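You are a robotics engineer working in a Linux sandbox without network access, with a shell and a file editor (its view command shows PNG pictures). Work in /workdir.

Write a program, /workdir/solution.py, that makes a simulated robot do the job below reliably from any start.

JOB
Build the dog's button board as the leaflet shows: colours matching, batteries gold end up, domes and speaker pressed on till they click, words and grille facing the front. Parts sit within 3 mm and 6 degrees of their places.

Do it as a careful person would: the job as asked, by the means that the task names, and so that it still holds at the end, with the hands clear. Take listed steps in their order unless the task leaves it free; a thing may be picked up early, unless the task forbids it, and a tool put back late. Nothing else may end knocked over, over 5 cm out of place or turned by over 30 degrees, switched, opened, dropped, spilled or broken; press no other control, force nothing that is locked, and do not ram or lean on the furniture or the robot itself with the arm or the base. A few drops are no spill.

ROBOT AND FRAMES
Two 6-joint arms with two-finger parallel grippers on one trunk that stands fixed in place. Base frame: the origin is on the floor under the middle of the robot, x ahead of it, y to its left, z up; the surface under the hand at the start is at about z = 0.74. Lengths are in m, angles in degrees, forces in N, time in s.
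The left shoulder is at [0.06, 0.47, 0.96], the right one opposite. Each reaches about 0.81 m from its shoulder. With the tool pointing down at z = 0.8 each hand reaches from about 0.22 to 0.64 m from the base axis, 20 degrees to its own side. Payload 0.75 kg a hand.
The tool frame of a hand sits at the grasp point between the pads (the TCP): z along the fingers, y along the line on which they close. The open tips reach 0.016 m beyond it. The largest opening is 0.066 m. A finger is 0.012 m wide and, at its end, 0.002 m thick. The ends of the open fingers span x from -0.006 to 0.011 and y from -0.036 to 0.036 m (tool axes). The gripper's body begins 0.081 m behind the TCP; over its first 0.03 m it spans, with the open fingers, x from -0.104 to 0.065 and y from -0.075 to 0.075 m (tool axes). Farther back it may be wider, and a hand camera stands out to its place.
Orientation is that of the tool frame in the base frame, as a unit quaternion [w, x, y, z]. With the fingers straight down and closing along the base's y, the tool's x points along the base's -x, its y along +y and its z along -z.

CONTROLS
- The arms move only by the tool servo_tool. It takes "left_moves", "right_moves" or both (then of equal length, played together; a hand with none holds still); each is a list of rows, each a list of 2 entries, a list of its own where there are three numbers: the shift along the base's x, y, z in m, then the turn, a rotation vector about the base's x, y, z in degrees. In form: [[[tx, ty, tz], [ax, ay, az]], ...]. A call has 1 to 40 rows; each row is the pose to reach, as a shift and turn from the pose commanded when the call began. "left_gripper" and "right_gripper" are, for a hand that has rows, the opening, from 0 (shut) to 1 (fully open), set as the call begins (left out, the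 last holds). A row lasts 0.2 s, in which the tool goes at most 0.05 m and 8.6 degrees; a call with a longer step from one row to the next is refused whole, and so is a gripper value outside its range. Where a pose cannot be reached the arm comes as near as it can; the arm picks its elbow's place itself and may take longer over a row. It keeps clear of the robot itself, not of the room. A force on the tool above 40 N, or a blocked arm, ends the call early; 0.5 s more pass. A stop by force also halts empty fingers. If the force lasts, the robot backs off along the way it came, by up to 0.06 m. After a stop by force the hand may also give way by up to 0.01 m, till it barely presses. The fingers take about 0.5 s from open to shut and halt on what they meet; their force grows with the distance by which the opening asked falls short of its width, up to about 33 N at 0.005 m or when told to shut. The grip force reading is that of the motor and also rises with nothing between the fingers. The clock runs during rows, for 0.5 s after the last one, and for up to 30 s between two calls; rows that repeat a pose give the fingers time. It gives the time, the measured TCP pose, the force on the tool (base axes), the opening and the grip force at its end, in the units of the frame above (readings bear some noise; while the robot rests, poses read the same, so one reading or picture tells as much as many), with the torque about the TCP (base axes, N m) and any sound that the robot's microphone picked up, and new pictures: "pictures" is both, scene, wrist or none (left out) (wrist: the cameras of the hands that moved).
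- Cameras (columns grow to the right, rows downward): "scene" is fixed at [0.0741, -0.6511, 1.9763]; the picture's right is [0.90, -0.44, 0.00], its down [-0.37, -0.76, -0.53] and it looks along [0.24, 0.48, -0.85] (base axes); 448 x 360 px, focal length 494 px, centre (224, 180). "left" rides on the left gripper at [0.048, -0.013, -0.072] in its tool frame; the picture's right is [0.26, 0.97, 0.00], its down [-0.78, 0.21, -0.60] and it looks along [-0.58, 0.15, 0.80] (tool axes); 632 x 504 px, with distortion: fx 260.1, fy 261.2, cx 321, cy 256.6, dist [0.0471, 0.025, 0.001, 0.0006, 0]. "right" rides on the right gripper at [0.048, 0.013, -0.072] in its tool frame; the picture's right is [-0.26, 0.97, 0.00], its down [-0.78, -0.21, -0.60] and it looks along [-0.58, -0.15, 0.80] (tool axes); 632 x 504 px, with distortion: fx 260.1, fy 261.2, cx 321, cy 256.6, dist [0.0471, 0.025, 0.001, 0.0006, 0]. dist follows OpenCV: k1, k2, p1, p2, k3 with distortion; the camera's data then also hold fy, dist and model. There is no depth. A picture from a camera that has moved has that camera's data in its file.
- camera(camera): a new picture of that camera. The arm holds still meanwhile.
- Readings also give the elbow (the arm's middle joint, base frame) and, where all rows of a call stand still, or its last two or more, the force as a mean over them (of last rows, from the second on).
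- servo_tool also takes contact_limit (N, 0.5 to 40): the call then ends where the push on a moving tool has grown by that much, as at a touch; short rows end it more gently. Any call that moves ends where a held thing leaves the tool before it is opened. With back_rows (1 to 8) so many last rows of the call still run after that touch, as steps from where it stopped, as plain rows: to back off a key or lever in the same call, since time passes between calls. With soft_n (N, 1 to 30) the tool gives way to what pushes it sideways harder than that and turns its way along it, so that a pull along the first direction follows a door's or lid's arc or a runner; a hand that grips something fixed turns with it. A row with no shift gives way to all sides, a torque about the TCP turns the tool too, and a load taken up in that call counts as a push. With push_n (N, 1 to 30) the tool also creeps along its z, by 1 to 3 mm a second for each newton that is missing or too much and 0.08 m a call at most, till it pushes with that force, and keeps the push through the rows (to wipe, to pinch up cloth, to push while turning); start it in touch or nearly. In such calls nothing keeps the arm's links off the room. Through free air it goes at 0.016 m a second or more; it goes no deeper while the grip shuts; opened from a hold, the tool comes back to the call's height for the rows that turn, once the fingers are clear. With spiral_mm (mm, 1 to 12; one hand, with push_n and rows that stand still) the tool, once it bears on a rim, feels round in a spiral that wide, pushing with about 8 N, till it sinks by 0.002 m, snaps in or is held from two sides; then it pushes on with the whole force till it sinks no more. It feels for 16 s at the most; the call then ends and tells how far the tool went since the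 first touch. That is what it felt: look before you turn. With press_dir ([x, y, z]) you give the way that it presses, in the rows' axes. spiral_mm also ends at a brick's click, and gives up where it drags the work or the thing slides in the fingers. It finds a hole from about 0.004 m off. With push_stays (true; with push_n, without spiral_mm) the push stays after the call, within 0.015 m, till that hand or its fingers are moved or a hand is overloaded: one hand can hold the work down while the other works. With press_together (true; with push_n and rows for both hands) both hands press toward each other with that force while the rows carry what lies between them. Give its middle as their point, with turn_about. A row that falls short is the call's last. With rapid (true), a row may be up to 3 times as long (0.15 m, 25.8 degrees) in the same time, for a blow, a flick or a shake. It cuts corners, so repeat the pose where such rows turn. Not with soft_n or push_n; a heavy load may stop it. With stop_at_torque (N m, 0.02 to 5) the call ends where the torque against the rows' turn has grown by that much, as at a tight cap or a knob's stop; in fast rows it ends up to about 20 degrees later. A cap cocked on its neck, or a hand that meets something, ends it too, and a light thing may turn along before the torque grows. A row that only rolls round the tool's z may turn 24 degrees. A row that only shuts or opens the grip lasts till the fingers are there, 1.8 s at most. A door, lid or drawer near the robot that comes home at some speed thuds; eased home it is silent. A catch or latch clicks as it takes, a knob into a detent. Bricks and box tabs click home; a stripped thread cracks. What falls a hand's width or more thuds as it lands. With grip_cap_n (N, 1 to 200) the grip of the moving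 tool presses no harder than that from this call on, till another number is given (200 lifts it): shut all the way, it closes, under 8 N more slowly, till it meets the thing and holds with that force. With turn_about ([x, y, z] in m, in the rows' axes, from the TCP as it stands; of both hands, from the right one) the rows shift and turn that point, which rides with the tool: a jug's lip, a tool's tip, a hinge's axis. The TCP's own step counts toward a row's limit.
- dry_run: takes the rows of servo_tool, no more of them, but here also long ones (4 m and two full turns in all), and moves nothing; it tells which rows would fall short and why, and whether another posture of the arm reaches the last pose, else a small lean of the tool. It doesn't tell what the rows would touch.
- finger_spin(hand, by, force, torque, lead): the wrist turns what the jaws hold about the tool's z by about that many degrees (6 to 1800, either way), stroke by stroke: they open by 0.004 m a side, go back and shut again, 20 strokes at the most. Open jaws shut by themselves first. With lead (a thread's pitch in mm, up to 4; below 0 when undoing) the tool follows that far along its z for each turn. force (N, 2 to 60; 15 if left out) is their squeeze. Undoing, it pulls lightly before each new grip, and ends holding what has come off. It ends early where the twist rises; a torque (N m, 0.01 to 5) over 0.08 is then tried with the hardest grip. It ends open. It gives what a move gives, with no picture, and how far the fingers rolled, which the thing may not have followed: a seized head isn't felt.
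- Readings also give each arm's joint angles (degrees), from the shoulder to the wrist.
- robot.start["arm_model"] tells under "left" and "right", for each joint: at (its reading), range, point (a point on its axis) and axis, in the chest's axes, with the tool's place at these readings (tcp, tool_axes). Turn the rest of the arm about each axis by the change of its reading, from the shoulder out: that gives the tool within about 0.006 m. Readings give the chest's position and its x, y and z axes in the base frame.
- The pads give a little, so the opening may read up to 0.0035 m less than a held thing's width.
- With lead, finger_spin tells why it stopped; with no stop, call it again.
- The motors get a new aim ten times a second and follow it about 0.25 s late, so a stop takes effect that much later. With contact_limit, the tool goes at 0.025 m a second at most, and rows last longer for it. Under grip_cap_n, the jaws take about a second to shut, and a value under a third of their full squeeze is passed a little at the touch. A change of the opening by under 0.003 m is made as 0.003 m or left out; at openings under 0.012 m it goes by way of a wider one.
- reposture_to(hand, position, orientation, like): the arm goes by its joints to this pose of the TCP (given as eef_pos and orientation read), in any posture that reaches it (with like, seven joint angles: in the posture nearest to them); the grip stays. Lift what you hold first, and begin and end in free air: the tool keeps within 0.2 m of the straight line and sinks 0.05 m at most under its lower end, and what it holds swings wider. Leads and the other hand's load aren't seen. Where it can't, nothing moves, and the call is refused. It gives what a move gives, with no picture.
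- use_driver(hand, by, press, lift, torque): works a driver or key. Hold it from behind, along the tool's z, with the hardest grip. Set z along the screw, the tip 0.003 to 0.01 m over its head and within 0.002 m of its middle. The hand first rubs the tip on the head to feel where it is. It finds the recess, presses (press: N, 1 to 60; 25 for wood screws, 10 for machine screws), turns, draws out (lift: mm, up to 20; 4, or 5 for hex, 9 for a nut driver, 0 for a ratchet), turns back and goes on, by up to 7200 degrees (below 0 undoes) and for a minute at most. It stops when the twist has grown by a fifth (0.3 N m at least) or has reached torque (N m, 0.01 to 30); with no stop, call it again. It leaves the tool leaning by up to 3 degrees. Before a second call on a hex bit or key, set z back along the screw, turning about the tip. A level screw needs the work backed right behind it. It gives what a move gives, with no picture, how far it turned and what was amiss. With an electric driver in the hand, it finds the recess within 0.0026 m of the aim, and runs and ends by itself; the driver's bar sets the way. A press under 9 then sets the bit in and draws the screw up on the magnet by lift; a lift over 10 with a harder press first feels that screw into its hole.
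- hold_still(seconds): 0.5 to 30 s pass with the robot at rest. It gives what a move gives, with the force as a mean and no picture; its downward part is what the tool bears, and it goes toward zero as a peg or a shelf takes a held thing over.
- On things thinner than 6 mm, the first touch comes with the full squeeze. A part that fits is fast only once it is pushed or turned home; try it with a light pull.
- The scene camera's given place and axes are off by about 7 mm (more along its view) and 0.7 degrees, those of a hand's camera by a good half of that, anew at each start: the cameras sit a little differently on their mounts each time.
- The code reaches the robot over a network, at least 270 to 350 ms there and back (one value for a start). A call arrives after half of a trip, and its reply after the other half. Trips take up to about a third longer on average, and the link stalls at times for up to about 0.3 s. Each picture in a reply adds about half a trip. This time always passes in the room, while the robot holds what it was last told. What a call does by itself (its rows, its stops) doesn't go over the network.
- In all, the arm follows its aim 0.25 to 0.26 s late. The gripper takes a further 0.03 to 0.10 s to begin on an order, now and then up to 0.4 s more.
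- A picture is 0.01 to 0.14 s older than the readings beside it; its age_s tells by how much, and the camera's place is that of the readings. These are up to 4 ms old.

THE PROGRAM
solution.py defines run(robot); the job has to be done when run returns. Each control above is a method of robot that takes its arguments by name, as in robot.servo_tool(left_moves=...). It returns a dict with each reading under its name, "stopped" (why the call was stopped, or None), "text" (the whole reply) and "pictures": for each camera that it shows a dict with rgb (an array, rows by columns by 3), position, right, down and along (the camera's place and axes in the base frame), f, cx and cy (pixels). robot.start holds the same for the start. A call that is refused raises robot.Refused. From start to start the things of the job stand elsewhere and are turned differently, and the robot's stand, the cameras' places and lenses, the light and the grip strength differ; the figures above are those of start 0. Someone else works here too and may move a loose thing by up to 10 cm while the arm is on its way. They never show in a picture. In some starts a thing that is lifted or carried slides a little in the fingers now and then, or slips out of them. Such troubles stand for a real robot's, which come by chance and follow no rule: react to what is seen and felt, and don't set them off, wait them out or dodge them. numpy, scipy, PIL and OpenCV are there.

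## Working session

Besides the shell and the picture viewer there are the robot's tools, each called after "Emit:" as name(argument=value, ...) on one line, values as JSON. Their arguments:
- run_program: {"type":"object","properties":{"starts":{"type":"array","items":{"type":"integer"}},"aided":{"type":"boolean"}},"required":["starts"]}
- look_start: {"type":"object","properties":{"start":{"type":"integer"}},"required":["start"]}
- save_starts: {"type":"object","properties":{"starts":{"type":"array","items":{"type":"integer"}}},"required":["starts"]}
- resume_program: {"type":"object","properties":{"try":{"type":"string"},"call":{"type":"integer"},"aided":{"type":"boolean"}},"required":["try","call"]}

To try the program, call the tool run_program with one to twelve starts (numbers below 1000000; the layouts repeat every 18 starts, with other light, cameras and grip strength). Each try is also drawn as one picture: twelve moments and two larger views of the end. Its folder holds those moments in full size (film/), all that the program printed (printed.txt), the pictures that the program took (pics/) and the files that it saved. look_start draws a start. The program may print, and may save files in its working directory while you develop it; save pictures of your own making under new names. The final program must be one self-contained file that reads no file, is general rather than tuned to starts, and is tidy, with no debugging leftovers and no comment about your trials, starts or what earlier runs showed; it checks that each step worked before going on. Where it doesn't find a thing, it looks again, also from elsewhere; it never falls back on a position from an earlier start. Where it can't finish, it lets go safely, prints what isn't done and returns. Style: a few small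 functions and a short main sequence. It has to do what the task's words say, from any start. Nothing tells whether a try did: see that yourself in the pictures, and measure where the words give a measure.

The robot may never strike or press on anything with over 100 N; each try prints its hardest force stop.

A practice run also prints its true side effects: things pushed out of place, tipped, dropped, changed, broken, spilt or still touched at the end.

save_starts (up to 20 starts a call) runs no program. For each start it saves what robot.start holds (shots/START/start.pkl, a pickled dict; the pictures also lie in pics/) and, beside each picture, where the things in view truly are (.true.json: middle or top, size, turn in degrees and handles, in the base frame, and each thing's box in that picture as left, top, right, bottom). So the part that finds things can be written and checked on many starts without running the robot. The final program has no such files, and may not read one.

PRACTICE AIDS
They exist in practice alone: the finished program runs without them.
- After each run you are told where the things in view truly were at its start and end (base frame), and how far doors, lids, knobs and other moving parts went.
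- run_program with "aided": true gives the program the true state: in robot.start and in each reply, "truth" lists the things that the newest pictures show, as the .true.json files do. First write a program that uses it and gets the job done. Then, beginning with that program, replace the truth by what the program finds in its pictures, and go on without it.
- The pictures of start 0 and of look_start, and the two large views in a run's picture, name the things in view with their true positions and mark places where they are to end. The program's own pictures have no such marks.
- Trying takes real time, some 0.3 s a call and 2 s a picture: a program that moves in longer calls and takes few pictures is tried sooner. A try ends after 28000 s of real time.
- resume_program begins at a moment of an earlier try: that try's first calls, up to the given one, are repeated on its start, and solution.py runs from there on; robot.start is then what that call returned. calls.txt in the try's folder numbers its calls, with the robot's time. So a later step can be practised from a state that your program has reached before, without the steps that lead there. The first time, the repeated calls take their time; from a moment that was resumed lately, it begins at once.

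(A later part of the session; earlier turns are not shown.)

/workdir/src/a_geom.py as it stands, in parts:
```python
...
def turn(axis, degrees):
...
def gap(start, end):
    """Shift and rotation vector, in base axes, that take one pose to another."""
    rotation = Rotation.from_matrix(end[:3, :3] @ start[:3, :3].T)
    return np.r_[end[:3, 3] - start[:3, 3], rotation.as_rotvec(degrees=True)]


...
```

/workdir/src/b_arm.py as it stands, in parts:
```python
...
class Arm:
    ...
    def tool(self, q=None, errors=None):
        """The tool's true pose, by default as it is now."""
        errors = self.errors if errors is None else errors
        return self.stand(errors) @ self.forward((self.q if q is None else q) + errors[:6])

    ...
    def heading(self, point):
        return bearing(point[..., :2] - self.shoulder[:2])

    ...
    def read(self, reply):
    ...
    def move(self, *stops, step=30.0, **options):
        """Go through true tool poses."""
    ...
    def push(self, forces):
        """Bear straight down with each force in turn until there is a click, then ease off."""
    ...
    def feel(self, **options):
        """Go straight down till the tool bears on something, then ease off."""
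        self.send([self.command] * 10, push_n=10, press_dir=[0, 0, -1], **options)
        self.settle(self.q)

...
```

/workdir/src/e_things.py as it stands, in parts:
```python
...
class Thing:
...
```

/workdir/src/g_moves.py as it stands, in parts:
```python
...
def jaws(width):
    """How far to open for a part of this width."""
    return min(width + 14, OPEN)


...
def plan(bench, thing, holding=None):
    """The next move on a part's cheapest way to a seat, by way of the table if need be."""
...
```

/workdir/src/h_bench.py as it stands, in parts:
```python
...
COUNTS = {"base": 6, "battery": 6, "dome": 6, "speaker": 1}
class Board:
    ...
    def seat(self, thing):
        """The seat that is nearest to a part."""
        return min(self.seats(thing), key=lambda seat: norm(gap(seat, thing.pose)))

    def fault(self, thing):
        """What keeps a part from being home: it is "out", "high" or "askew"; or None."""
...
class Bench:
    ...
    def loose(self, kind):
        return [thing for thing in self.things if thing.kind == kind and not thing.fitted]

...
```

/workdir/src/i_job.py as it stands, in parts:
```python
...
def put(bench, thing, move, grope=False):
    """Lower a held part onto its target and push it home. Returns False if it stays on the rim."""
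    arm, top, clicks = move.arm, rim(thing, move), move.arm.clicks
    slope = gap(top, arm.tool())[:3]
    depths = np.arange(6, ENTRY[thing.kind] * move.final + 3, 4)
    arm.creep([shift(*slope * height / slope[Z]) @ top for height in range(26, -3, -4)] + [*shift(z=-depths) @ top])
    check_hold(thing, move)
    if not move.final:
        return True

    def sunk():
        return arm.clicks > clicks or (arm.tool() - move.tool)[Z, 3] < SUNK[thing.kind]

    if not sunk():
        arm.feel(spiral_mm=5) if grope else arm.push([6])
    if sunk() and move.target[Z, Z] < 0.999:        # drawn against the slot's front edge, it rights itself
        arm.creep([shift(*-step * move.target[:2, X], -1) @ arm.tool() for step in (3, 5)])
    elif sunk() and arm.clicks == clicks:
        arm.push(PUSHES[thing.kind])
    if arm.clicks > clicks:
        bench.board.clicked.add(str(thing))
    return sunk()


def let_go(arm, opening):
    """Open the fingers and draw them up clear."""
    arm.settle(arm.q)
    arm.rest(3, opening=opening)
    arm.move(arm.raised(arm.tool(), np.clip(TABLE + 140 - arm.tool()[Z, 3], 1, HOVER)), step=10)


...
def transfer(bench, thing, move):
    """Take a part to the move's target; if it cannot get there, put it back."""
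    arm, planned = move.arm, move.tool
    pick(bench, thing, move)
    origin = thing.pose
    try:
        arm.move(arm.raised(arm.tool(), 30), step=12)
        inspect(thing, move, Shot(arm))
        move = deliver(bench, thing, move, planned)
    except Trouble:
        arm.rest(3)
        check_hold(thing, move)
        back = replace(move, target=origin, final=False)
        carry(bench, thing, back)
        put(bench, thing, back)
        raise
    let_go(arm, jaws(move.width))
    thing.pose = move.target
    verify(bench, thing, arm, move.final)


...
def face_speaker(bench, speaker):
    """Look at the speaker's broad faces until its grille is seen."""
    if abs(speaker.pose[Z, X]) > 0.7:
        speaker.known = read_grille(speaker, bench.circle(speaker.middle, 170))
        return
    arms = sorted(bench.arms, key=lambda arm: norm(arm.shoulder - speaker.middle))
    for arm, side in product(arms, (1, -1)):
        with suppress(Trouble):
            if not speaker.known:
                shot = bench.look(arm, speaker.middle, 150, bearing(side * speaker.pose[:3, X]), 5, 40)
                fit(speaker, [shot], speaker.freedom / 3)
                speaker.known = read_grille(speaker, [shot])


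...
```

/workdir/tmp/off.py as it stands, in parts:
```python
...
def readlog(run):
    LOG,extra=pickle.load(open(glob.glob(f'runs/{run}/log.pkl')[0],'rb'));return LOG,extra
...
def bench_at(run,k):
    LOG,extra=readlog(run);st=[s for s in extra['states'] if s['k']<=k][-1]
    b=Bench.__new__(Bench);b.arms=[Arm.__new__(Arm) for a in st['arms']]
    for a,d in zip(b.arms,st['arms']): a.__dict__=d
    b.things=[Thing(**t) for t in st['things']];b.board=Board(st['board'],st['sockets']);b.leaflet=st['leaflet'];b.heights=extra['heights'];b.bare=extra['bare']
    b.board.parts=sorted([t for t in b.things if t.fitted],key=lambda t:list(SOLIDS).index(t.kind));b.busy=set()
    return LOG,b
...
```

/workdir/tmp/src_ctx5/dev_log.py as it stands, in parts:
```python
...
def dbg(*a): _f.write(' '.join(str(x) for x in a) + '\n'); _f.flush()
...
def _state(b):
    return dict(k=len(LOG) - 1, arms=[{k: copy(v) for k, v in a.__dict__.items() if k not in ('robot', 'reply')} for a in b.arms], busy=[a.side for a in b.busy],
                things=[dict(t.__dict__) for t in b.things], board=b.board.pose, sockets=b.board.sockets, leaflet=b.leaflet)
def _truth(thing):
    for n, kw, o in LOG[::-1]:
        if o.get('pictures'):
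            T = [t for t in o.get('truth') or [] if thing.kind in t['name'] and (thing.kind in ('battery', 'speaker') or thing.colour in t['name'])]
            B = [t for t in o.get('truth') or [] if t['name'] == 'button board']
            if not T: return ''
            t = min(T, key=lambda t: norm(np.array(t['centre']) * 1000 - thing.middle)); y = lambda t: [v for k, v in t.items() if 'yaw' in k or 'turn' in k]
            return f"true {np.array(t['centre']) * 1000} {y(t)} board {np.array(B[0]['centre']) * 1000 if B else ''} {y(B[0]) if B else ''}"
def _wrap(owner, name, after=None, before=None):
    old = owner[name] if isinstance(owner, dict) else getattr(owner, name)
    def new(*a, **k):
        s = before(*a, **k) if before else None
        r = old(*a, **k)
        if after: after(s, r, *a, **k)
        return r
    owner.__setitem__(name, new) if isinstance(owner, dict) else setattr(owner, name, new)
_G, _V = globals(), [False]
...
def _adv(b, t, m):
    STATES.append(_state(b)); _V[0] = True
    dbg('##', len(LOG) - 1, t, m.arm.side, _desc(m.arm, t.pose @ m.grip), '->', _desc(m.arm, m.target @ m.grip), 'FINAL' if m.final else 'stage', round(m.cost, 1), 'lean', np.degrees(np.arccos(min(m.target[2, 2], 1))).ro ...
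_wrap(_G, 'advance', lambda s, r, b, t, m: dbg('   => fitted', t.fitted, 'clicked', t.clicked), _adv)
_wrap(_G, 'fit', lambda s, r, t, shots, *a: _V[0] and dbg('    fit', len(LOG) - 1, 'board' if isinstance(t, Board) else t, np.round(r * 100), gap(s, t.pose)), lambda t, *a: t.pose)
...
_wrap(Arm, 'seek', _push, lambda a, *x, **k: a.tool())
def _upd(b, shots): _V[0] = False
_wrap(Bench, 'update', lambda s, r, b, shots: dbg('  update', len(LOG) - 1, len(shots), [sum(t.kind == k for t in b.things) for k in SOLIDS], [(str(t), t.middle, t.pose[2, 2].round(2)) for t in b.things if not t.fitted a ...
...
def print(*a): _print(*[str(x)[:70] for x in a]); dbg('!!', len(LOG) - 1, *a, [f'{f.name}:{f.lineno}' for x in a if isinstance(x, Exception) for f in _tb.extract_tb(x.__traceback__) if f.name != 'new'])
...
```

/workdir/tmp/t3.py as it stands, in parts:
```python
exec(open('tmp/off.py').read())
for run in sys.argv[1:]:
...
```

```bash
cd /workdir && python3 - <<'EOF'
def sub(f, a, b, n=1):
    s=open(f).read(); assert s.count(a)>=1, (f,a); open(f,'w').write(s.replace(a,b) if n==0 else s.replace(a,b,n))
f='src/i_job.py'
sub(f,'''    if not sunk():
        arm.feel(spiral_mm=5) if grope else arm.push([6])
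''','''    if not sunk() and grope:
        arm.feel(spiral_mm=5)
    elif not sunk():
        arm.push([6])
''')
sub(f,'''        put(bench, thing, back)
        raise
''','''        put(bench, thing, back)
        thing.pose = origin
        raise
''')
sub(f,'''        with suppress(Trouble):
            let_go(arm, max(arm.opening, jaws(move.width)))
''','''        with suppress(Trouble):
            if abs(arm.opening - move.width) < 4:
                arm.feel()
            let_go(arm, max(arm.opening, jaws(move.width)))
''')
f='src/dev_log.py'
s=open(f).read()
a=s.index("_wrap(_G, 'advance'");b=s.index("def _upd(")
s=s[:a]+'''_wrap(_G, 'advance', lambda s, r, b, t, m: dbg('   => fitted', t.fitted, b.board.fault(t)), _adv)
_wrap(_G, 'fit', lambda s, r, t, shots, *a: _V[0] and dbg('    fit', len(LOG) - 1, 'board' if isinstance(t, Board) else t, np.round(r * 100), gap(s, t.pose)), lambda t, *a: t.pose)
_wrap(_G, 'read_word', lambda s, r, t, shots: _V[0] and dbg('    word', r, gap(s, t.pose)[5].round(1)), lambda t, *a: t.pose)
_wrap(_G, 'read_grille', lambda s, r, t, shots: dbg('    grille', len(LOG) - 1, r, t.pose[:3, 0], t.pose[:3, 2]))
_wrap(_G, 'measure', lambda s, r, b, t, shots: dbg('    measure', len(LOG) - 1, t, gap(b.seat(t), t.pose), b.fault(t), _truth(t)))
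_wrap(_G, 'put', lambda s, r, b, t, m, **k: dbg('    PUT' if r else '    RIM', len(LOG) - 1, t, k, turn(Z, -m.arm.heading(m.tool[:3, 3]))[:3, :3] @ gap(m.tool, m.arm.tool())[:3], gap(m.tool, m.arm.tool())[3:]))
_wrap(_G, 'carry', lambda s, r, b, t, m: r or dbg('    RECARRY', len(LOG) - 1))
_wrap(_G, 'plan', lambda s, r, b, t, holding=None: holding and dbg('    REPLAN', len(LOG) - 1, r.final, r.cost))
_wrap(_G, 'review', None, lambda b, k: dbg('  review', len(LOG) - 1, k))
_wrap(Board, 'follow', lambda s, r, b, shots: r or dbg('    BOARDLOST', len(LOG) - 1))
_C = []
def _creep(s, r, a, poses):
    R = turn(Z, -a.heading(poses[-1][:3, 3]))[:3, :3]
    dbg('    creep', len(LOG) - 1, r, *[R @ gap(p, t)[:3] for p, t in zip(poses, _C[s:])], 'rot', gap(poses[-1], a.tool())[3:], 'Fz', a.force[2], 'open', round(a.opening, 1))
_wrap(Arm, 'settle', lambda s, r, a, q: _C.append(a.tool()))
_wrap(Arm, 'creep', _creep, lambda *a: len(_C))
def _push(s, r, a, n=None, **k):
    s, first = s; h = a.heading(s[:3, 3]); R = turn(Z, -h)[:3, :3]; o = LOG[-2][2]
    dbg('    push' if n else '    FEEL', len(LOG) - 2, n or k, 'went', R @ gap(s, a.tool())[:3], gap(s, a.tool())[3:], 'Fz', [e[2][a.side + '_force'][2] for e in LOG[first:]], 'F', R @ o[a.side + '_force'], (o['stopped'] or '')[:80])
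_wrap(Arm, 'push', _push, lambda a, *x, **k: (a.tool(), len(LOG)))
_wrap(Arm, 'feel', _push, lambda a, *x, **k: (a.tool(), len(LOG)))
'''+s[b:]
s=s.replace("dbg('##', len(LOG) - 1, t, m.arm.side,","dbg('##', len(LOG) - 1, t, b.board.fault(t), m.arm.side,")
s=s.replace("leaflet=b.leaflet)","leaflet=b.leaflet, clicked=set(b.board.clicked))")
open(f,'w').write(s)
sub('tmp/off.py',"Thing(**t)","Thing(**{k:v for k,v in t.items() if k!='clicked'})")
sub('tmp/off.py',";b.busy=set()",";b.busy=set();b.failed=[];b.board.clicked=st.get('clicked',set())")
EOF
./build.sh dev_log && cat > tmp/t5.py <<'EOF'
exec(open('tmp/off.py').read())
for run in sys.argv[1:]:
    LOG,extra=readlog(run)
    for st in extra['states'][:40:3]:
        _,b=bench_at(run,st['k'])
        for kind in COUNTS:
            L=b.loose(kind)
            if L:
                t0=time.time();ms=[plan(b,t) for t in L];m=ms[0];h=plan(b,L[0],holding=m)
                print(st['k'],kind,[(round(m.cost,1),m.final) for m in ms],round(h.cost,1),h.final,[b.board.fault(t) for t in L][:2],round(time.time()-t0,1));break
EOF
python3 tmp/t5.py 018_start7 2>&1 | tail -20
```

```text
74 base [(np.float64(1.7), np.True_), (np.float64(1.7), np.True_), (np.float64(2.3), np.True_), (np.float64(1.7), np.True_), (np.float64(1.7), np.True_), (np.float64(1.7), np.True_)] 0.8 True ['out', 'out'] 0.5
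164 base [(np.float64(1.7), np.True_), (np.float64(1.7), np.True_), (np.float64(1.7), np.True_), (np.float64(1.7), np.True_)] 0.8 True ['out', 'out'] 0.2
251 base [(np.float64(1.7), np.True_)] 0.8 True ['out'] 0.1
324 battery [(np.float64(1.8), np.True_), (np.float64(1.7), np.True_), (np.float64(1.7), np.True_), (np.float64(1.7), np.True_), (np.float64(1.6), np.True_), (np.float64(3.9), np.True_)] 0.8 True ['out', 'out'] 1.8
424 battery [(np.float64(1.8), np.True_), (np.float64(1.7), np.True_), (np.float64(1.7), np.True_), (np.float64(1.7), np.True_)] 0.8 True ['out', 'out'] 0.9
535 battery [(np.float64(1.7), np.True_), (np.float64(1.7), np.True_), (np.float64(1.8), np.True_)] 0.8 True ['out', 'out'] 0.5
637 battery [(np.float64(2.0), np.True_)] 1.1 True ['out'] 0.1
722 dome [(np.float64(2.7), np.True_), (np.float64(8.2), np.False_), (np.float64(3.2), np.True_), (np.float64(2.6), np.True_), (np.float64(4.5), np.True_)] 1.4 True ['out', 'out'] 1.1
805 dome [(np.float64(2.7), np.True_), (np.float64(3.4), np.True_), (np.float64(2.6), np.True_), (np.float64(4.7), np.True_)] 1.4 True ['out', 'out'] 0.2
895 dome [(np.float64(2.7), np.True_)] 1.4 True ['out'] 0.1
```

Emit:
run_program(starts=[0,2], aided=true)

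```text
start 0: the program ran to its end; ended at 1668 s after 948 calls; force stops 0; side effects: none; picture: runs/020_start0/film.png
truly, at the start (base frame, m): button board middle [0.52, -0.01, 0.749], turned -90.0 degrees; red button base middle [0.528, 0.161, 0.75], turned -83.0 degrees; short battery middle [0.423, 0.262, 0.753], turned 5.0 degrees; yellow button base middle [0.413, 0.175, 0.75], turned -7.0 degrees; short battery middle [0.322, 0.044, 0.753], turned -102.0 degrees; blue button base middle [0.66, 0.317, 0.75], turned -119.0 degrees; short battery middle [0.464, 0.242, 0.753], turned -163.0 degrees; green button base middle [0.536, 0.253, 0.75], turned -150.0 degrees; short battery middle [0.342, 0.262, 0.753], turned -103.0 degrees; orange button base middle [0.384, 0.379, 0.75], turned 113.0 degrees; short battery middle [0.47, 0.168, 0.753], turned -21.0 degrees; purple button base middle [0.561, 0.341, 0.75], turned -2.0 degrees; short battery middle [0.365, -0.192, 0.753], turned 132.0 degrees; red dome middle [0.428, -0.309, 0.751], turned -78.0 degrees; yellow dome middle [0.632, -0.312, 0.751], turned -115.0 degrees; blue dome middle [0.428, -0.189, 0.751], turned -79.0 degrees
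truly, at the end (base frame, m): button board middle [0.512, -0.004, 0.749], turned -91.0 degrees; red button base middle [0.531, 0.075, 0.761], turned -73.0 degrees; yellow button base middle [0.529, -0.005, 0.761], turned 10.0 degrees; blue button base middle [0.528, -0.082, 0.761], turned 161.0 degrees; green button base middle [0.453, 0.075, 0.761], turned -162.0 degrees; orange button base middle [0.451, -0.003, 0.761], turned 82.0 degrees; purple button base middle [0.45, -0.081, 0.761], turned -106.0 degrees; red dome middle [0.531, 0.075, 0.778], turned -92.0 degrees; yellow dome middle [0.529, -0.005, 0.778], turned -92.0 degrees; blue dome middle [0.528, -0.082, 0.778], turned -92.0 degrees; green dome middle [0.453, 0.075, 0.778], turned -91.0 degrees; orange dome middle [0.451, -0.003, 0.778], turned -92.0 degrees; purple dome middle [0.45, -0.081, 0.778], turned -90.0 degrees; little speaker middle [0.59, -0.005, 0.774], turned -91.0 degrees; forked post middle [0.475, 0.467, 0.796], turned -84.0 degrees; blue tube middle [0.43, 0.557, 0.786], turned -78.0 degrees
fitted [6, 6, 6, 1] calls 949

start 2: the program ran to its end; ended at 1595 s after 941 calls; force stops 1, the hardest at 40 N; side effects: none; picture: runs/020_start2/film.png
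truly, at the start (base frame, m): button board middle [0.501, 0.083, 0.749], turned -91.0 degrees; red button base middle [0.591, 0.268, 0.75], turned -88.0 degrees; short battery middle [0.317, 0.314, 0.753], turned 93.0 degrees; yellow button base middle [0.407, 0.283, 0.75], turned 134.0 degrees; short battery middle [0.559, 0.428, 0.753], turned 106.0 degrees; blue button base middle [0.768, 0.365, 0.75], turned 60.0 degrees; short battery middle [0.313, 0.145, 0.753], turned 177.0 degrees; green button base middle [0.493, 0.263, 0.75], turned -83.0 degrees; short battery middle [0.303, 0.078, 0.753], turned -134.0 degrees; orange button base middle [0.595, 0.355, 0.75], turned 132.0 degrees; short battery middle [0.377, -0.199, 0.753], turned 3.0 degrees; purple button base middle [0.398, 0.402, 0.75], turned -166.0 degrees; short battery middle [0.319, -0.239, 0.753], turned -137.0 degrees; red dome middle [0.436, -0.183, 0.751], turned -70.0 degrees; yellow dome middle [0.621, -0.2, 0.751], turned -104.0 degrees; blue dome middle [0.428, -0.097, 0.751], turned -80.0 degrees
truly, at the end (base frame, m): button board middle [0.494, 0.083, 0.749], turned -91.0 degrees; red button base middle [0.513, 0.161, 0.761], turned -109.0 degrees; yellow button base middle [0.513, 0.083, 0.761], turned 121.0 degrees; blue button base middle [0.51, 0.004, 0.761], turned 31.0 degrees; green button base middle [0.436, 0.163, 0.761], turned -97.0 degrees; orange button base middle [0.434, 0.084, 0.761], turned 100.0 degrees; purple button base middle [0.432, 0.006, 0.761], turned 152.0 degrees; red dome middle [0.513, 0.161, 0.778], turned -92.0 degrees; yellow dome middle [0.513, 0.083, 0.778], turned -92.0 degrees; blue dome middle [0.51, 0.004, 0.778], turned -90.0 degrees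; green dome middle [0.436, 0.163, 0.778], turned -91.0 degrees; orange dome middle [0.434, 0.084, 0.778], turned -94.0 degrees; purple dome middle [0.432, 0.006, 0.778], turned -92.0 degrees; little speaker middle [0.572, 0.082, 0.774], turned -91.0 degrees; forked post middle [0.475, 0.507, 0.796], turned -92.0 degrees; forked post middle [0.475, 0.567, 0.796], turned -84.0 degrees
the white speaker is not where it was put
fitted [6, 6, 6, 1] calls 942
```

```bash
cd /workdir && ls runs | tail -4 && grep -h "^##\|!!\|RIM\|REPLAN\|RECARRY\|BOARDLOST\|FEEL\|review" runs/020_start0/dbg.txt | cut -c1-170; echo; grep -h "^##\|!!\|RIM\|REPLAN\|RECARRY\|BOARDLOST\|FEEL\|review" runs/020_start2/dbg.txt | cut -c1-170
```

```text
018_start7
019_start1
020_start0
020_start2
## 74 blue base out left (649,313) az30 t50 J3 74 -> (529,-81) az-50 t50 J3 49 FINAL 4.7 lean 0.0 cpu 48
## 108 purple base out left (555,338) az60 t30 J3 81 -> (447,-78) az-51 t30 J3 50 FINAL 2.8 lean 0.0 cpu 49
    RIM 127 purple base {'grope': False} [-5.5  2.2  7.3] [ 2.2  1.  -0.2]
## 149 yellow base out left (407,179) az-60 t25 J3 115 -> (527,-3) az-42 t25 J3 45 FINAL 2.7 lean 0.0 cpu 50
## 182 red base out left (524,163) az-50 t15 J3 78 -> (528,75) az-41 t15 J3 56 FINAL 2.1 lean 0.0 cpu 51
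## 213 orange base out left (380,380) az-20 t10 J3 133 -> (449,-2) az-51 t10 J3 47 FINAL 1.9 lean 0.0 cpu 51
    RIM 232 orange base {'grope': False} [-3.1  2.3 12.6] [1.6 1.2 0. ]
## 252 green base out left (534,253) az-30 t0 J3 73 -> (453,75) az-41 t0 J3 58 FINAL 1.7 lean 0.0 cpu 52
  review 283 base
## 288 gold battery out left (467,167) az-40 t0 J3 78 -> (452,75) az-41 t0 J3 58 FINAL 1.7 lean 0.0 cpu 55
## 323 gold battery out left (337,264) az-40 t15 J3 133 -> (448,-0) az-51 t15 J3 57 FINAL 1.9 lean 0.0 cpu 57
## 357 gold battery out left (418,263) az-30 t15 J3 118 -> (528,76) az-41 t15 J3 56 FINAL 1.9 lean 0.0 cpu 58
## 391 gold battery out left (456,244) az-10 t25 J3 114 -> (525,-1) az-41 t25 J3 47 FINAL 2.6 lean 0.0 cpu 59
## 425 gold battery out right (318,45) az60 t5 J3 57 -> (448,-78) az49 t5 J3 68 FINAL 1.7 lean 0.0 cpu 60
## 460 gold battery out right (361,-191) az60 t10 J3 114 -> (526,-81) az39 t10 J3 50 FINAL 1.8 lean 0.0 cpu 61
  review 494 battery
## 508 gold battery None left (532,-3) az-0 t-149 J3 nan -> (531,-3) az-1 t-150 J3 nan FINAL inf lean 0.0 cpu 68
  review 508 battery
## 522 gold battery None left (532,-3) az-0 t-147 J3 nan -> (531,-3) az-1 t-150 J3 nan FINAL inf lean 0.0 cpu 74
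  review 522 battery
## 536 gold battery None left (532,-2) az-0 t-149 J3 nan -> (531,-3) az-1 t-150 J3 nan FINAL inf lean 0.0 cpu 80
  review 536 battery
## 550 gold battery None left (533,-2) az-0 t-146 J3 nan -> (531,-3) az-1 t-150 J3 nan FINAL inf lean 0.0 cpu 86
  review 550 battery
## 564 gold battery None left (532,-2) az-0 t-149 J3 nan -> (531,-3) az-1 t-150 J3 nan FINAL inf lean 0.0 cpu 91
  review 564 battery
## 578 gold battery None left (531,-2) az-0 t-150 J3 nan -> (531,-3) az-1 t-150 J3 nan FINAL inf lean 0.0 cpu 97
  review 578 battery
## 584 red dome out right (426,-307) az32 t0 J3 109 -> (342,-170) az50 t0 J3 106 stage 8.1 lean 0.0 cpu 99
## 610 red dome out left (338,-165) az-70 t40 J3 53 -> (530,81) az-101 t40 J3 56 FINAL 3.4 lean 0.0 cpu 100
## 644 green dome out right (522,-319) az82 t25 J3 94 -> (449,74) az59 t25 J3 42 FINAL 3.4 lean 0.0 cpu 101
## 678 yellow dome out right (626,-312) az6 t25 J3 79 -> (523,-4) az29 t25 J3 47 FINAL 2.4 lean 0.0 cpu 102
## 711 blue dome out right (424,-188) az42 t10 J3 102 -> (525,-81) az29 t10 J3 50 FINAL 1.8 lean 0.0 cpu 103
## 744 orange dome out right (510,-196) az35 t10 J3 83 -> (448,-2) az49 t10 J3 49 FINAL 1.8 lean 0.0 cpu 104
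    RIM 763 orange dome {'grope': False} [-4.3 -1.4 10. ] [-1.3  1.3  0. ]
## 786 purple dome out right (595,-215) az26 t10 J3 57 -> (447,-80) az49 t10 J3 75 FINAL 1.8 lean 0.0 cpu 105
    RIM 805 purple dome {'grope': False} [-2.8 -2.3 12. ] [-1.2  1.1 -0.1]
  review 828 dome
## 842 white speaker out right (343,-265) az101 t-40 J3 103 -> (496,-271) az-60 t50 J3 83 stage 15.5 lean 90.0 cpu 109
## 870 white speaker out right (487,-286) az-150 t-50 J3 129 -> (581,-41) az89 t40 J3 47 FINAL 8.2 lean 10.0 cpu 112
    RIM 890 white speaker {'grope': False} [-3.1 -5.7  7.1] [-2.2  1.4  0.5]
    RIM 903 white speaker {'grope': False} [0.8 0.  6.2] [ 0.4 -0.3 -0.1]
    FEEL 910 {'spiral_mm': 5} went [ -1.2  -1.1 -24.4] [ 1.5 -1.6 -0.5] Fz [13.2, 0.9] F [ 4.3 -2.9 13.2] 
## 920 white speaker high left (584,-37) az88 t-179 J3 nan -> (585,-38) az89 t-180 J3 nan FINAL inf lean 0.0 cpu 114
  review 935 speaker
  review 941 dome

## 74 blue base out left (752,374) az-30 t45 J3 49 -> (506,14) az-61 t45 J3 78 FINAL 4.2 lean 0.0 cpu 51
## 108 purple base out left (388,404) az-10 t5 J3 128 -> (429,11) az-51 t5 J3 50 FINAL 1.7 lean 0.0 cpu 52
    RIM 126 purple base {'grope': False} [-3.1  3.6 18. ] [ 1.7  1.5 -0.1]
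## 148 red base out left (583,271) az-20 t5 J3 64 -> (510,166) az-41 t5 J3 71 FINAL 1.7 lean 0.0 cpu 53
## 179 yellow base out left (398,284) az-30 t5 J3 116 -> (509,88) az-41 t5 J3 50 FINAL 1.7 lean 0.0 cpu 54
    RIM 197 yellow base {'grope': False} [-5.2  2.3 18.6] [2.1 2.4 0. ]
## 219 orange base out left (588,358) az-20 t0 J3 66 -> (431,89) az-51 t0 J3 68 FINAL 1.7 lean 0.0 cpu 55
## 250 green base out left (486,265) az-30 t0 J3 89 -> (433,167) az-41 t0 J3 86 FINAL 1.7 lean 0.0 cpu 56
  review 281 base
## 286 gold battery out right (314,-238) az0 t10 J3 128 -> (428,13) az49 t10 J3 49 FINAL 2.1 lean 0.0 cpu 58
## 320 gold battery out right (369,-198) az20 t25 J3 124 -> (503,8) az49 t25 J3 52 FINAL 2.5 lean 0.0 cpu 60
    RIM 339 gold battery {'grope': False} [-4.8 -2.1 19.1] [-2.2  2.  -0.1]
## 362 gold battery out left (308,314) az-40 t0 J3 133 -> (433,166) az-41 t0 J3 86 FINAL 1.7 lean 0.0 cpu 62
## 397 gold battery out left (306,144) az-60 t0 J3 106 -> (431,88) az-51 t0 J3 68 FINAL 1.7 lean 0.0 cpu 63
## 431 gold battery out left (297,77) az-60 t0 J3 93 -> (510,165) az-41 t0 J3 63 FINAL 1.7 lean 0.0 cpu 64
## 465 gold battery out left (549,432) az-10 t5 J3 89 -> (508,88) az-41 t5 J3 50 FINAL 1.7 lean 0.0 cpu 64
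    RIM 483 gold battery {'grope': False} [-5.6  1.9 29.2] [ 1.5  2.1 -0. ]
    RIM 490 gold battery {'grope': False} [-4.3  3.9 24.6] [ 1.6  2.4 -0.1]
    FEEL 496 {'spiral_mm': 5} went [ 12.2   8.2 -22.5] [-1.5 -2.4  0.5] Fz [9.7, -1.7] F [-15.    2.5   9.7] 
    RIM 497 gold battery {'grope': True} [16.1 10.8 17.5] [-1.2 -2.3  0.4]
    FEEL 503 {'spiral_mm': 5} went [ 12.9   8.1 -24.6] [-2.2 -2.8  0.3] Fz [10.0, -0.5] F [-14.5   1.2  10. ] 
    RIM 504 gold battery {'grope': True} [17.1 12.5 16.3] [-1.9 -2.4  0.2]
  review 527 battery
## 532 green dome out right (532,-189) az32 t-5 J3 53 -> (355,-218) az-40 t-5 J3 111 stage 10.0 lean 0.0 cpu 69
## 558 green dome out right (344,-215) az0 t50 J3 133 -> (426,161) az59 t50 J3 46 FINAL 5.1 lean 0.0 cpu 71
## 592 yellow dome out right (614,-196) az36 t15 J3 52 -> (518,-157) az60 t15 J3 77 stage 8.6 lean 0.0 cpu 73
## 618 yellow dome out right (516,-161) az60 t40 J3 98 -> (501,81) az49 t40 J3 46 FINAL 3.6 lean 0.0 cpu 75
## 651 orange dome out right (499,-92) az40 t30 J3 86 -> (425,84) az49 t30 J3 54 FINAL 2.5 lean 0.0 cpu 77
## 684 blue dome out right (420,-97) az50 t25 J3 100 -> (502,6) az39 t25 J3 53 FINAL 2.3 lean 0.0 cpu 78
## 717 red dome out right (429,-178) az120 t-5 J3 89 -> (418,-77) az60 t-5 J3 61 stage 7.4 lean 0.0 cpu 80
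## 743 red dome out left (415,-77) az-80 t25 J3 47 -> (504,166) az-41 t25 J3 94 FINAL 2.4 lean 0.0 cpu 80
## 778 purple dome out right (588,-94) az26 t25 J3 53 -> (423,7) az49 t25 J3 75 FINAL 2.3 lean 0.0 cpu 81
  review 812 dome
## 826 white speaker out right (340,-115) az119 t40 J3 103 -> (369,-146) az-160 t-50 J3 127 stage 11.5 lean 90.0 cpu 86
## 854 white speaker out right (383,-155) az-69 t-40 J3 104 -> (439,-108) az130 t50 J3 65 stage 10.2 lean 0.0 cpu 88
!! 880 the white speaker is not where it was put ['fit_all:1480', 'advance:1421', 'transfer:1370', 'verify:1337']
## 895 white speaker out left (418,-83) az-49 t30 J3 56 -> (565,88) az-91 t30 J3 45 FINAL 3.5 lean 0.0 cpu 90
  review 929 speaker
  review 934 dome
```

View /workdir/runs/020_start0/film.png

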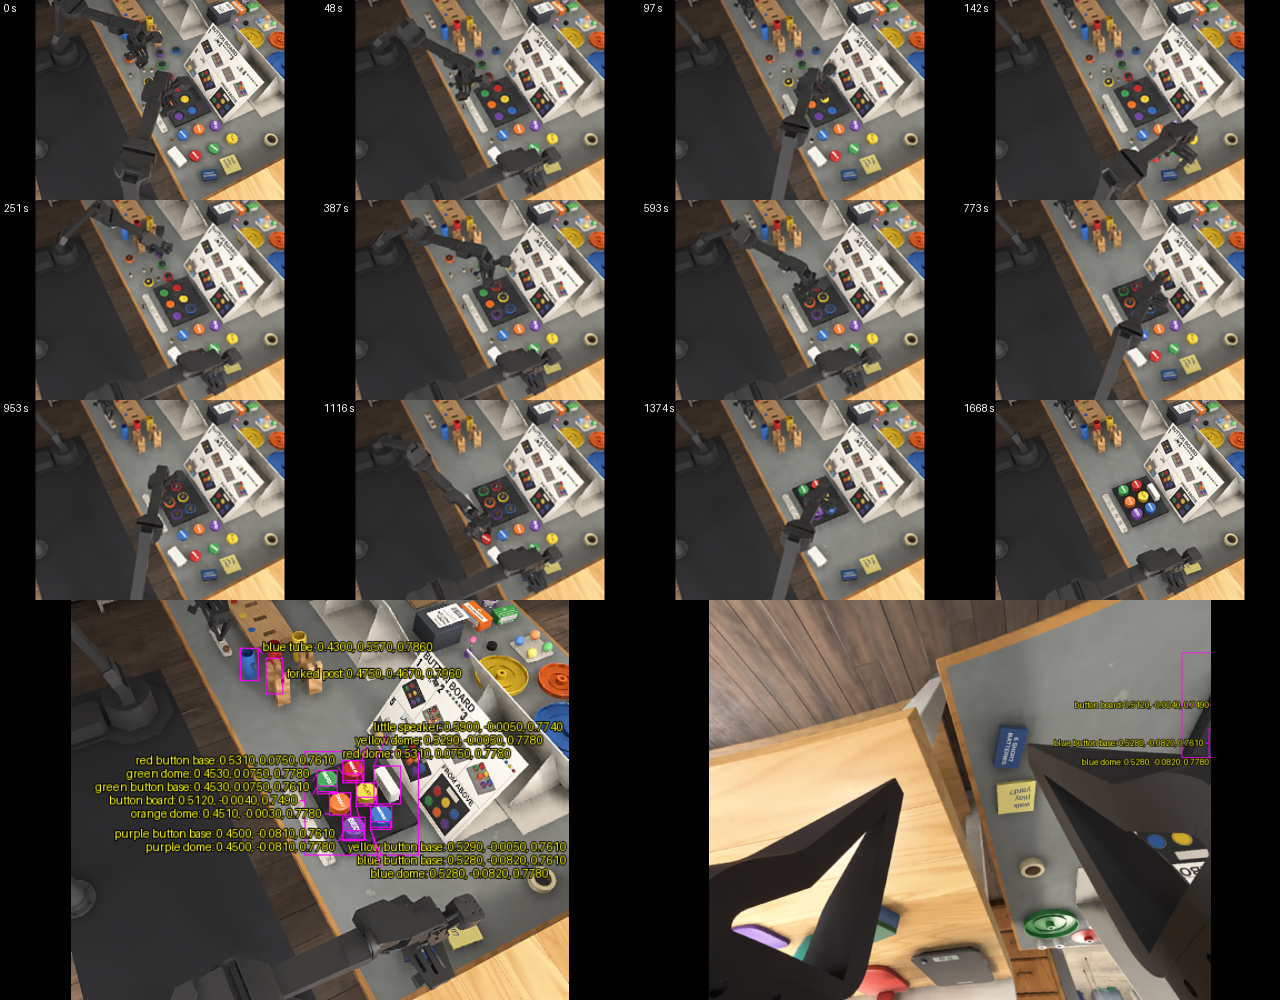

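```bash
cd /workdir && ls -la --time-style=full-iso runs/020_start0 runs/020_start2 | awk '{print $7,$9}' | cut -c1-8,19-; ls -la --time-style=full-iso solution.py; sed -n '/^## 108/,/^## 149/p' runs/020_start0/dbg.txt | cut -c1-230; sed -n '/^## 465/,/review/p' runs/020_start2/dbg.txt | cut -c1-230
```

```text
 
 
04:20:39 .
03:47:43 ..
00:00:00 calls.txt
04:19:54 dbg.txt
04:20:39 film
00:00:00 film.png
04:19:57 log.pkl
04:19:54 pics
04:19:57 printed.txt
03:47:42 solution.py
 
 
 
04:19:42 .
03:47:43 ..
00:00:00 calls.txt
04:18:55 dbg.txt
04:19:42 film
00:00:00 film.png
04:18:58 log.pkl
04:18:55 pics
04:18:58 printed.txt
03:47:43 solution.py
-rw-r--r-- 1 agent agent 77105 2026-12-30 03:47:01.453274666 +0000 solution.py
## 108 purple base out left (555,338) az60 t30 J3 81 -> (447,-78) az-51 t30 J3 50 FINAL 2.8 lean 0.0 cpu 49
    fit 110 purple base [95.] [-0.6 -0.5  0.   0.   0.   0. ]
    creep 116 True [-1.1  0.1 -0.8] [-1.9 -0.1 -2.2] [-1.7 -0.4 -0.4] [-0.5 -0.5 -0.6] [-0.2  0.9 -0.2] rot [ 0.1  0.5 -0.2] Fz 3.1 open 65.9
    fit 119 purple base [83.] [-0.1  1.2  0.3  1.8 -0.6  0. ]
    fit 121 purple base [68.] [-1.  -0.5 -0.   0.   0.1  0. ]
    fit 121 purple base [64.] [-1.1 -0.6  0.  -0.3  0.3  0. ]
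    fit 121 purple base [52.] [-0.5 -1.2 -0.5 -3.  -1.1  0. ]
    fit 121 purple base [51.] [-2.5  0.7 -0.1  7.6  7.6 -0. ]
    fit 121 purple base [0.] [-0.5 -1.6 -1.6 -3.4 -1.6  0. ]
    fit 121 purple base [0.] [-1.7 -0.6 -0.9 -0.3  2.  -0. ]
    fit 121 board [79.] [-0.4  0.2 -0.   0.   0.   0.2]
    creep 125 False [-3.1 -0.1 -7.6] [-2.3 -0.4 -4.5] [-0.5 -0.1  0.1] [2.6 0.2 5.9] rot [-0.1 -0.3  0.1] Fz 1.4 open 52.6
    push 126 [6] went [-10.7  -0.6 -19.6] [ 2.4  1.3 -0.2] Fz [1.4, 5.4] F [-5.5  0.4  1.4] 
    RIM 127 purple base {'grope': False} [-5.5  2.2  7.3] [ 2.2  1.  -0.2]
    fit 129 purple base [59.] [ 0.6 -0.1 -0.7 -0.9 -1.1 -0. ]
    fit 129 purple base [64.] [ 0.6 -0.3 -0.7 -1.1 -1.1 -0. ]
    fit 129 purple base [58.] [ 1.1 -0.9 -0.5 -4.5 -3.5  0. ]
    fit 129 purple base [63.] [-0.8  1.6 -0.7  7.9  6.1  0. ]
    fit 129 purple base [0.] [0. 0. 0. 0. 0. 0.]
    fit 129 purple base [0.] [-0.5  0.9 -1.6 -0.2  0.4  0. ]
    fit 129 board [80.] [ 0.2  0.1  0.1  0.   0.  -0.1]
    creep 138 True [-1.5 -0.2 -0.9] [-1.9  0.4 -2.9] [-1.3 -0.7  0.6] [2.6 0.  4. ] [-1.8  0.4 -5.6] [-1.6 -0.  -3.2] [1.3 0.3 3.7] [ 0.2  0.2 -0.1] [ 0.4 -0.2  3.9] rot [ 0.1 -0.  -0.1] Fz 4.5 open 52.6
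    push 139 [6] went [-1.6  0.1 -5.1] [0.3 0.1 0.1] Fz [7.3, 3.1] F [19.6  0.4  7.3] 
    push 141 [9] went [-1.1 -0.2 -0.6] [-0.1  0.  -0.1] Fz [12.2, 1.1] F [17.1  0.2 12.2] 
    PUT 142 purple base {'grope': False} [-2.3 -0.3 -0.7] [ 0.3  0.1 -0.2]
    fit 149 board [82. 97.] [ 0.2  0.3 -0.4  0.   0.  -0.4]
    fit 149 purple base [84. 93.] [-0.5  0.2  0.4 -1.5 -1.3  0. ]
    measure 149 purple base [-0.5  0.2  0.4 -1.5 -1.3  0. ] None true [452. -81. 761.] [-111.0] board [514.  -5. 749.] [-92.0]
   => fitted True None
## 149 yellow base out left (407,179) az-60 t25 J3 115 -> (527,-3) az-42 t25 J3 45 FINAL 2.7 lean 0.0 cpu 50
## 465 gold battery out left (549,432) az-10 t5 J3 89 -> (508,88) az-41 t5 J3 50 FINAL 1.7 lean 0.0 cpu 64
    fit 467 gold battery [89.] [-0.4  0.1  0.   0.   0.   0. ]
    creep 473 True [-1.3  0.6 -0.4] [-2.  -0.1  0. ] [-1.1 -0.7 -1.7] [-0.6  0.3 -0.4] [1.7 0.4 3.4] rot [ 0.  -0.1 -0.1] Fz 6.9 open 30.0
    fit 476 gold battery [86.] [ 0.6  0.2 -0.4 -1.   0.2 -0. ]
    fit 478 gold battery [88.] [-0.6 -0.4  0.3  0.3 -0.4 -0. ]
    fit 478 board [73.] [ 0.1 -0.3  0.2  0.   0.   0.1]
    creep 481 False [-2.3  0.  -4.5] [-2.6 -0.8 -6.7] [ 1.3 -0.1  7.4] rot [0.  0.3 0. ] Fz -3.6 open 13.9
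    push 482 [6] went [ -9.6  -0.2 -13.2] [ 1.5  1.8 -0.1] Fz [2.9, 1.6] F [1.8 0.3 2.9] 
    RIM 483 gold battery {'grope': False} [-5.6  1.9 29.2] [ 1.5  2.1 -0. ]
    fit 485 gold battery [90.] [-0.1  0.2  0.2  0.1 -0.1 -0. ]
    fit 485 board [64.] [0.3 0.  0.6 0.  0.  0. ]
    creep 488 False [-3.1  0.3 -9.2] [-3.2  0.6 -8.6] [1.1 0.1 7.8] rot [-0.   0.3 -0.1] Fz -2.7 open 13.9
    push 489 [6] went [ -9.   -0.5 -18.2] [1.7 2.1 0. ] Fz [0.4, 0.7] F [-16.1   0.4   0.4] 
    RIM 490 gold battery {'grope': False} [-4.3  3.9 24.6] [ 1.6  2.4 -0.1]
    fit 492 gold battery [94.] [ 0.3  0.   0.   0.2 -0.2 -0. ]
    fit 492 board [65.] [ 0.1 -0.1  0.7  0.   0.  -0. ]
    creep 495 False [-3.  -0.7 -9.4] [-3.3  0.  -8.4] [ 0.5 -0.2  5. ] rot [ 0.4  0.1 -0.1] Fz -3.0 open 13.9
    FEEL 496 {'spiral_mm': 5} went [ 12.2   8.2 -22.5] [-1.5 -2.4  0.5] Fz [9.7, -1.7] F [-15.    2.5   9.7] 
    RIM 497 gold battery {'grope': True} [16.1 10.8 17.5] [-1.2 -2.3  0.4]
    fit 499 gold battery [91.] [-1.1  0.6  0.6  1.4  2.5 -0. ]
    fit 499 board [71.] [ 0.  -0.3  0.6  0.   0.  -0. ]
    creep 502 False [-3.2 -0.2 -8. ] [-3.1  0.1 -7.8] [1.2 0.6 5.9] rot [ 0.3  0.4 -0.2] Fz -1.3 open 14.1
    FEEL 503 {'spiral_mm': 5} went [ 12.9   8.1 -24.6] [-2.2 -2.8  0.3] Fz [10.0, -0.5] F [-14.5   1.2  10. ] 
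    RIM 504 gold battery {'grope': True} [17.1 12.5 16.3] [-1.9 -2.4  0.2]
    fit 506 gold battery [89.] [-0.8  0.5  1.   1.6  2.  -0. ]
    fit 506 board [67.] [-0.4  0.2  0.8  0.   0.   0. ]
    creep 518 True [-2.7  0.2 -7.6] [-1.9  0.3 -5.1] [-1.8 -0.4 -1.8] [ 1.4 -0.1  3.8] [ 0.8 -0.3  3.4] [0.1 0.1 1.2] [ 0.1 -0.4  1.1] [0.3 0.5 1.1] [-0.8 -0.2 -1.9] [ 1.  -0.8  2. ] [ 0.7  0.8 -0.4] [0.4 0.8 1.1] rot [0.  0.1 0.3
    push 519 [9] went [-0.7 -0.1 -0.3] [-0.1 -0.1 -0. ] Fz [13.9, 7.8] F [17.  -0.1 13.9] 
    PUT 520 gold battery {'grope': True} [-0.3  0.7 -0.3] [-0.1  0.1  0.3]
    fit 527 board [65. 92.] [-0.3  0.5  0.2  0.   0.  -0.1]
    fit 527 gold battery [92. 63.] [ 1.  -0.2  0.2 -0.6  0.5  0. ]
    measure 527 gold battery [ 1.  -0.2  0.2 -0.6  0.5  0. ] None true [516.  86. 768.] [73.0] board [498.  86. 749.] [-92.0]
   => fitted True None
  review 527 battery
```

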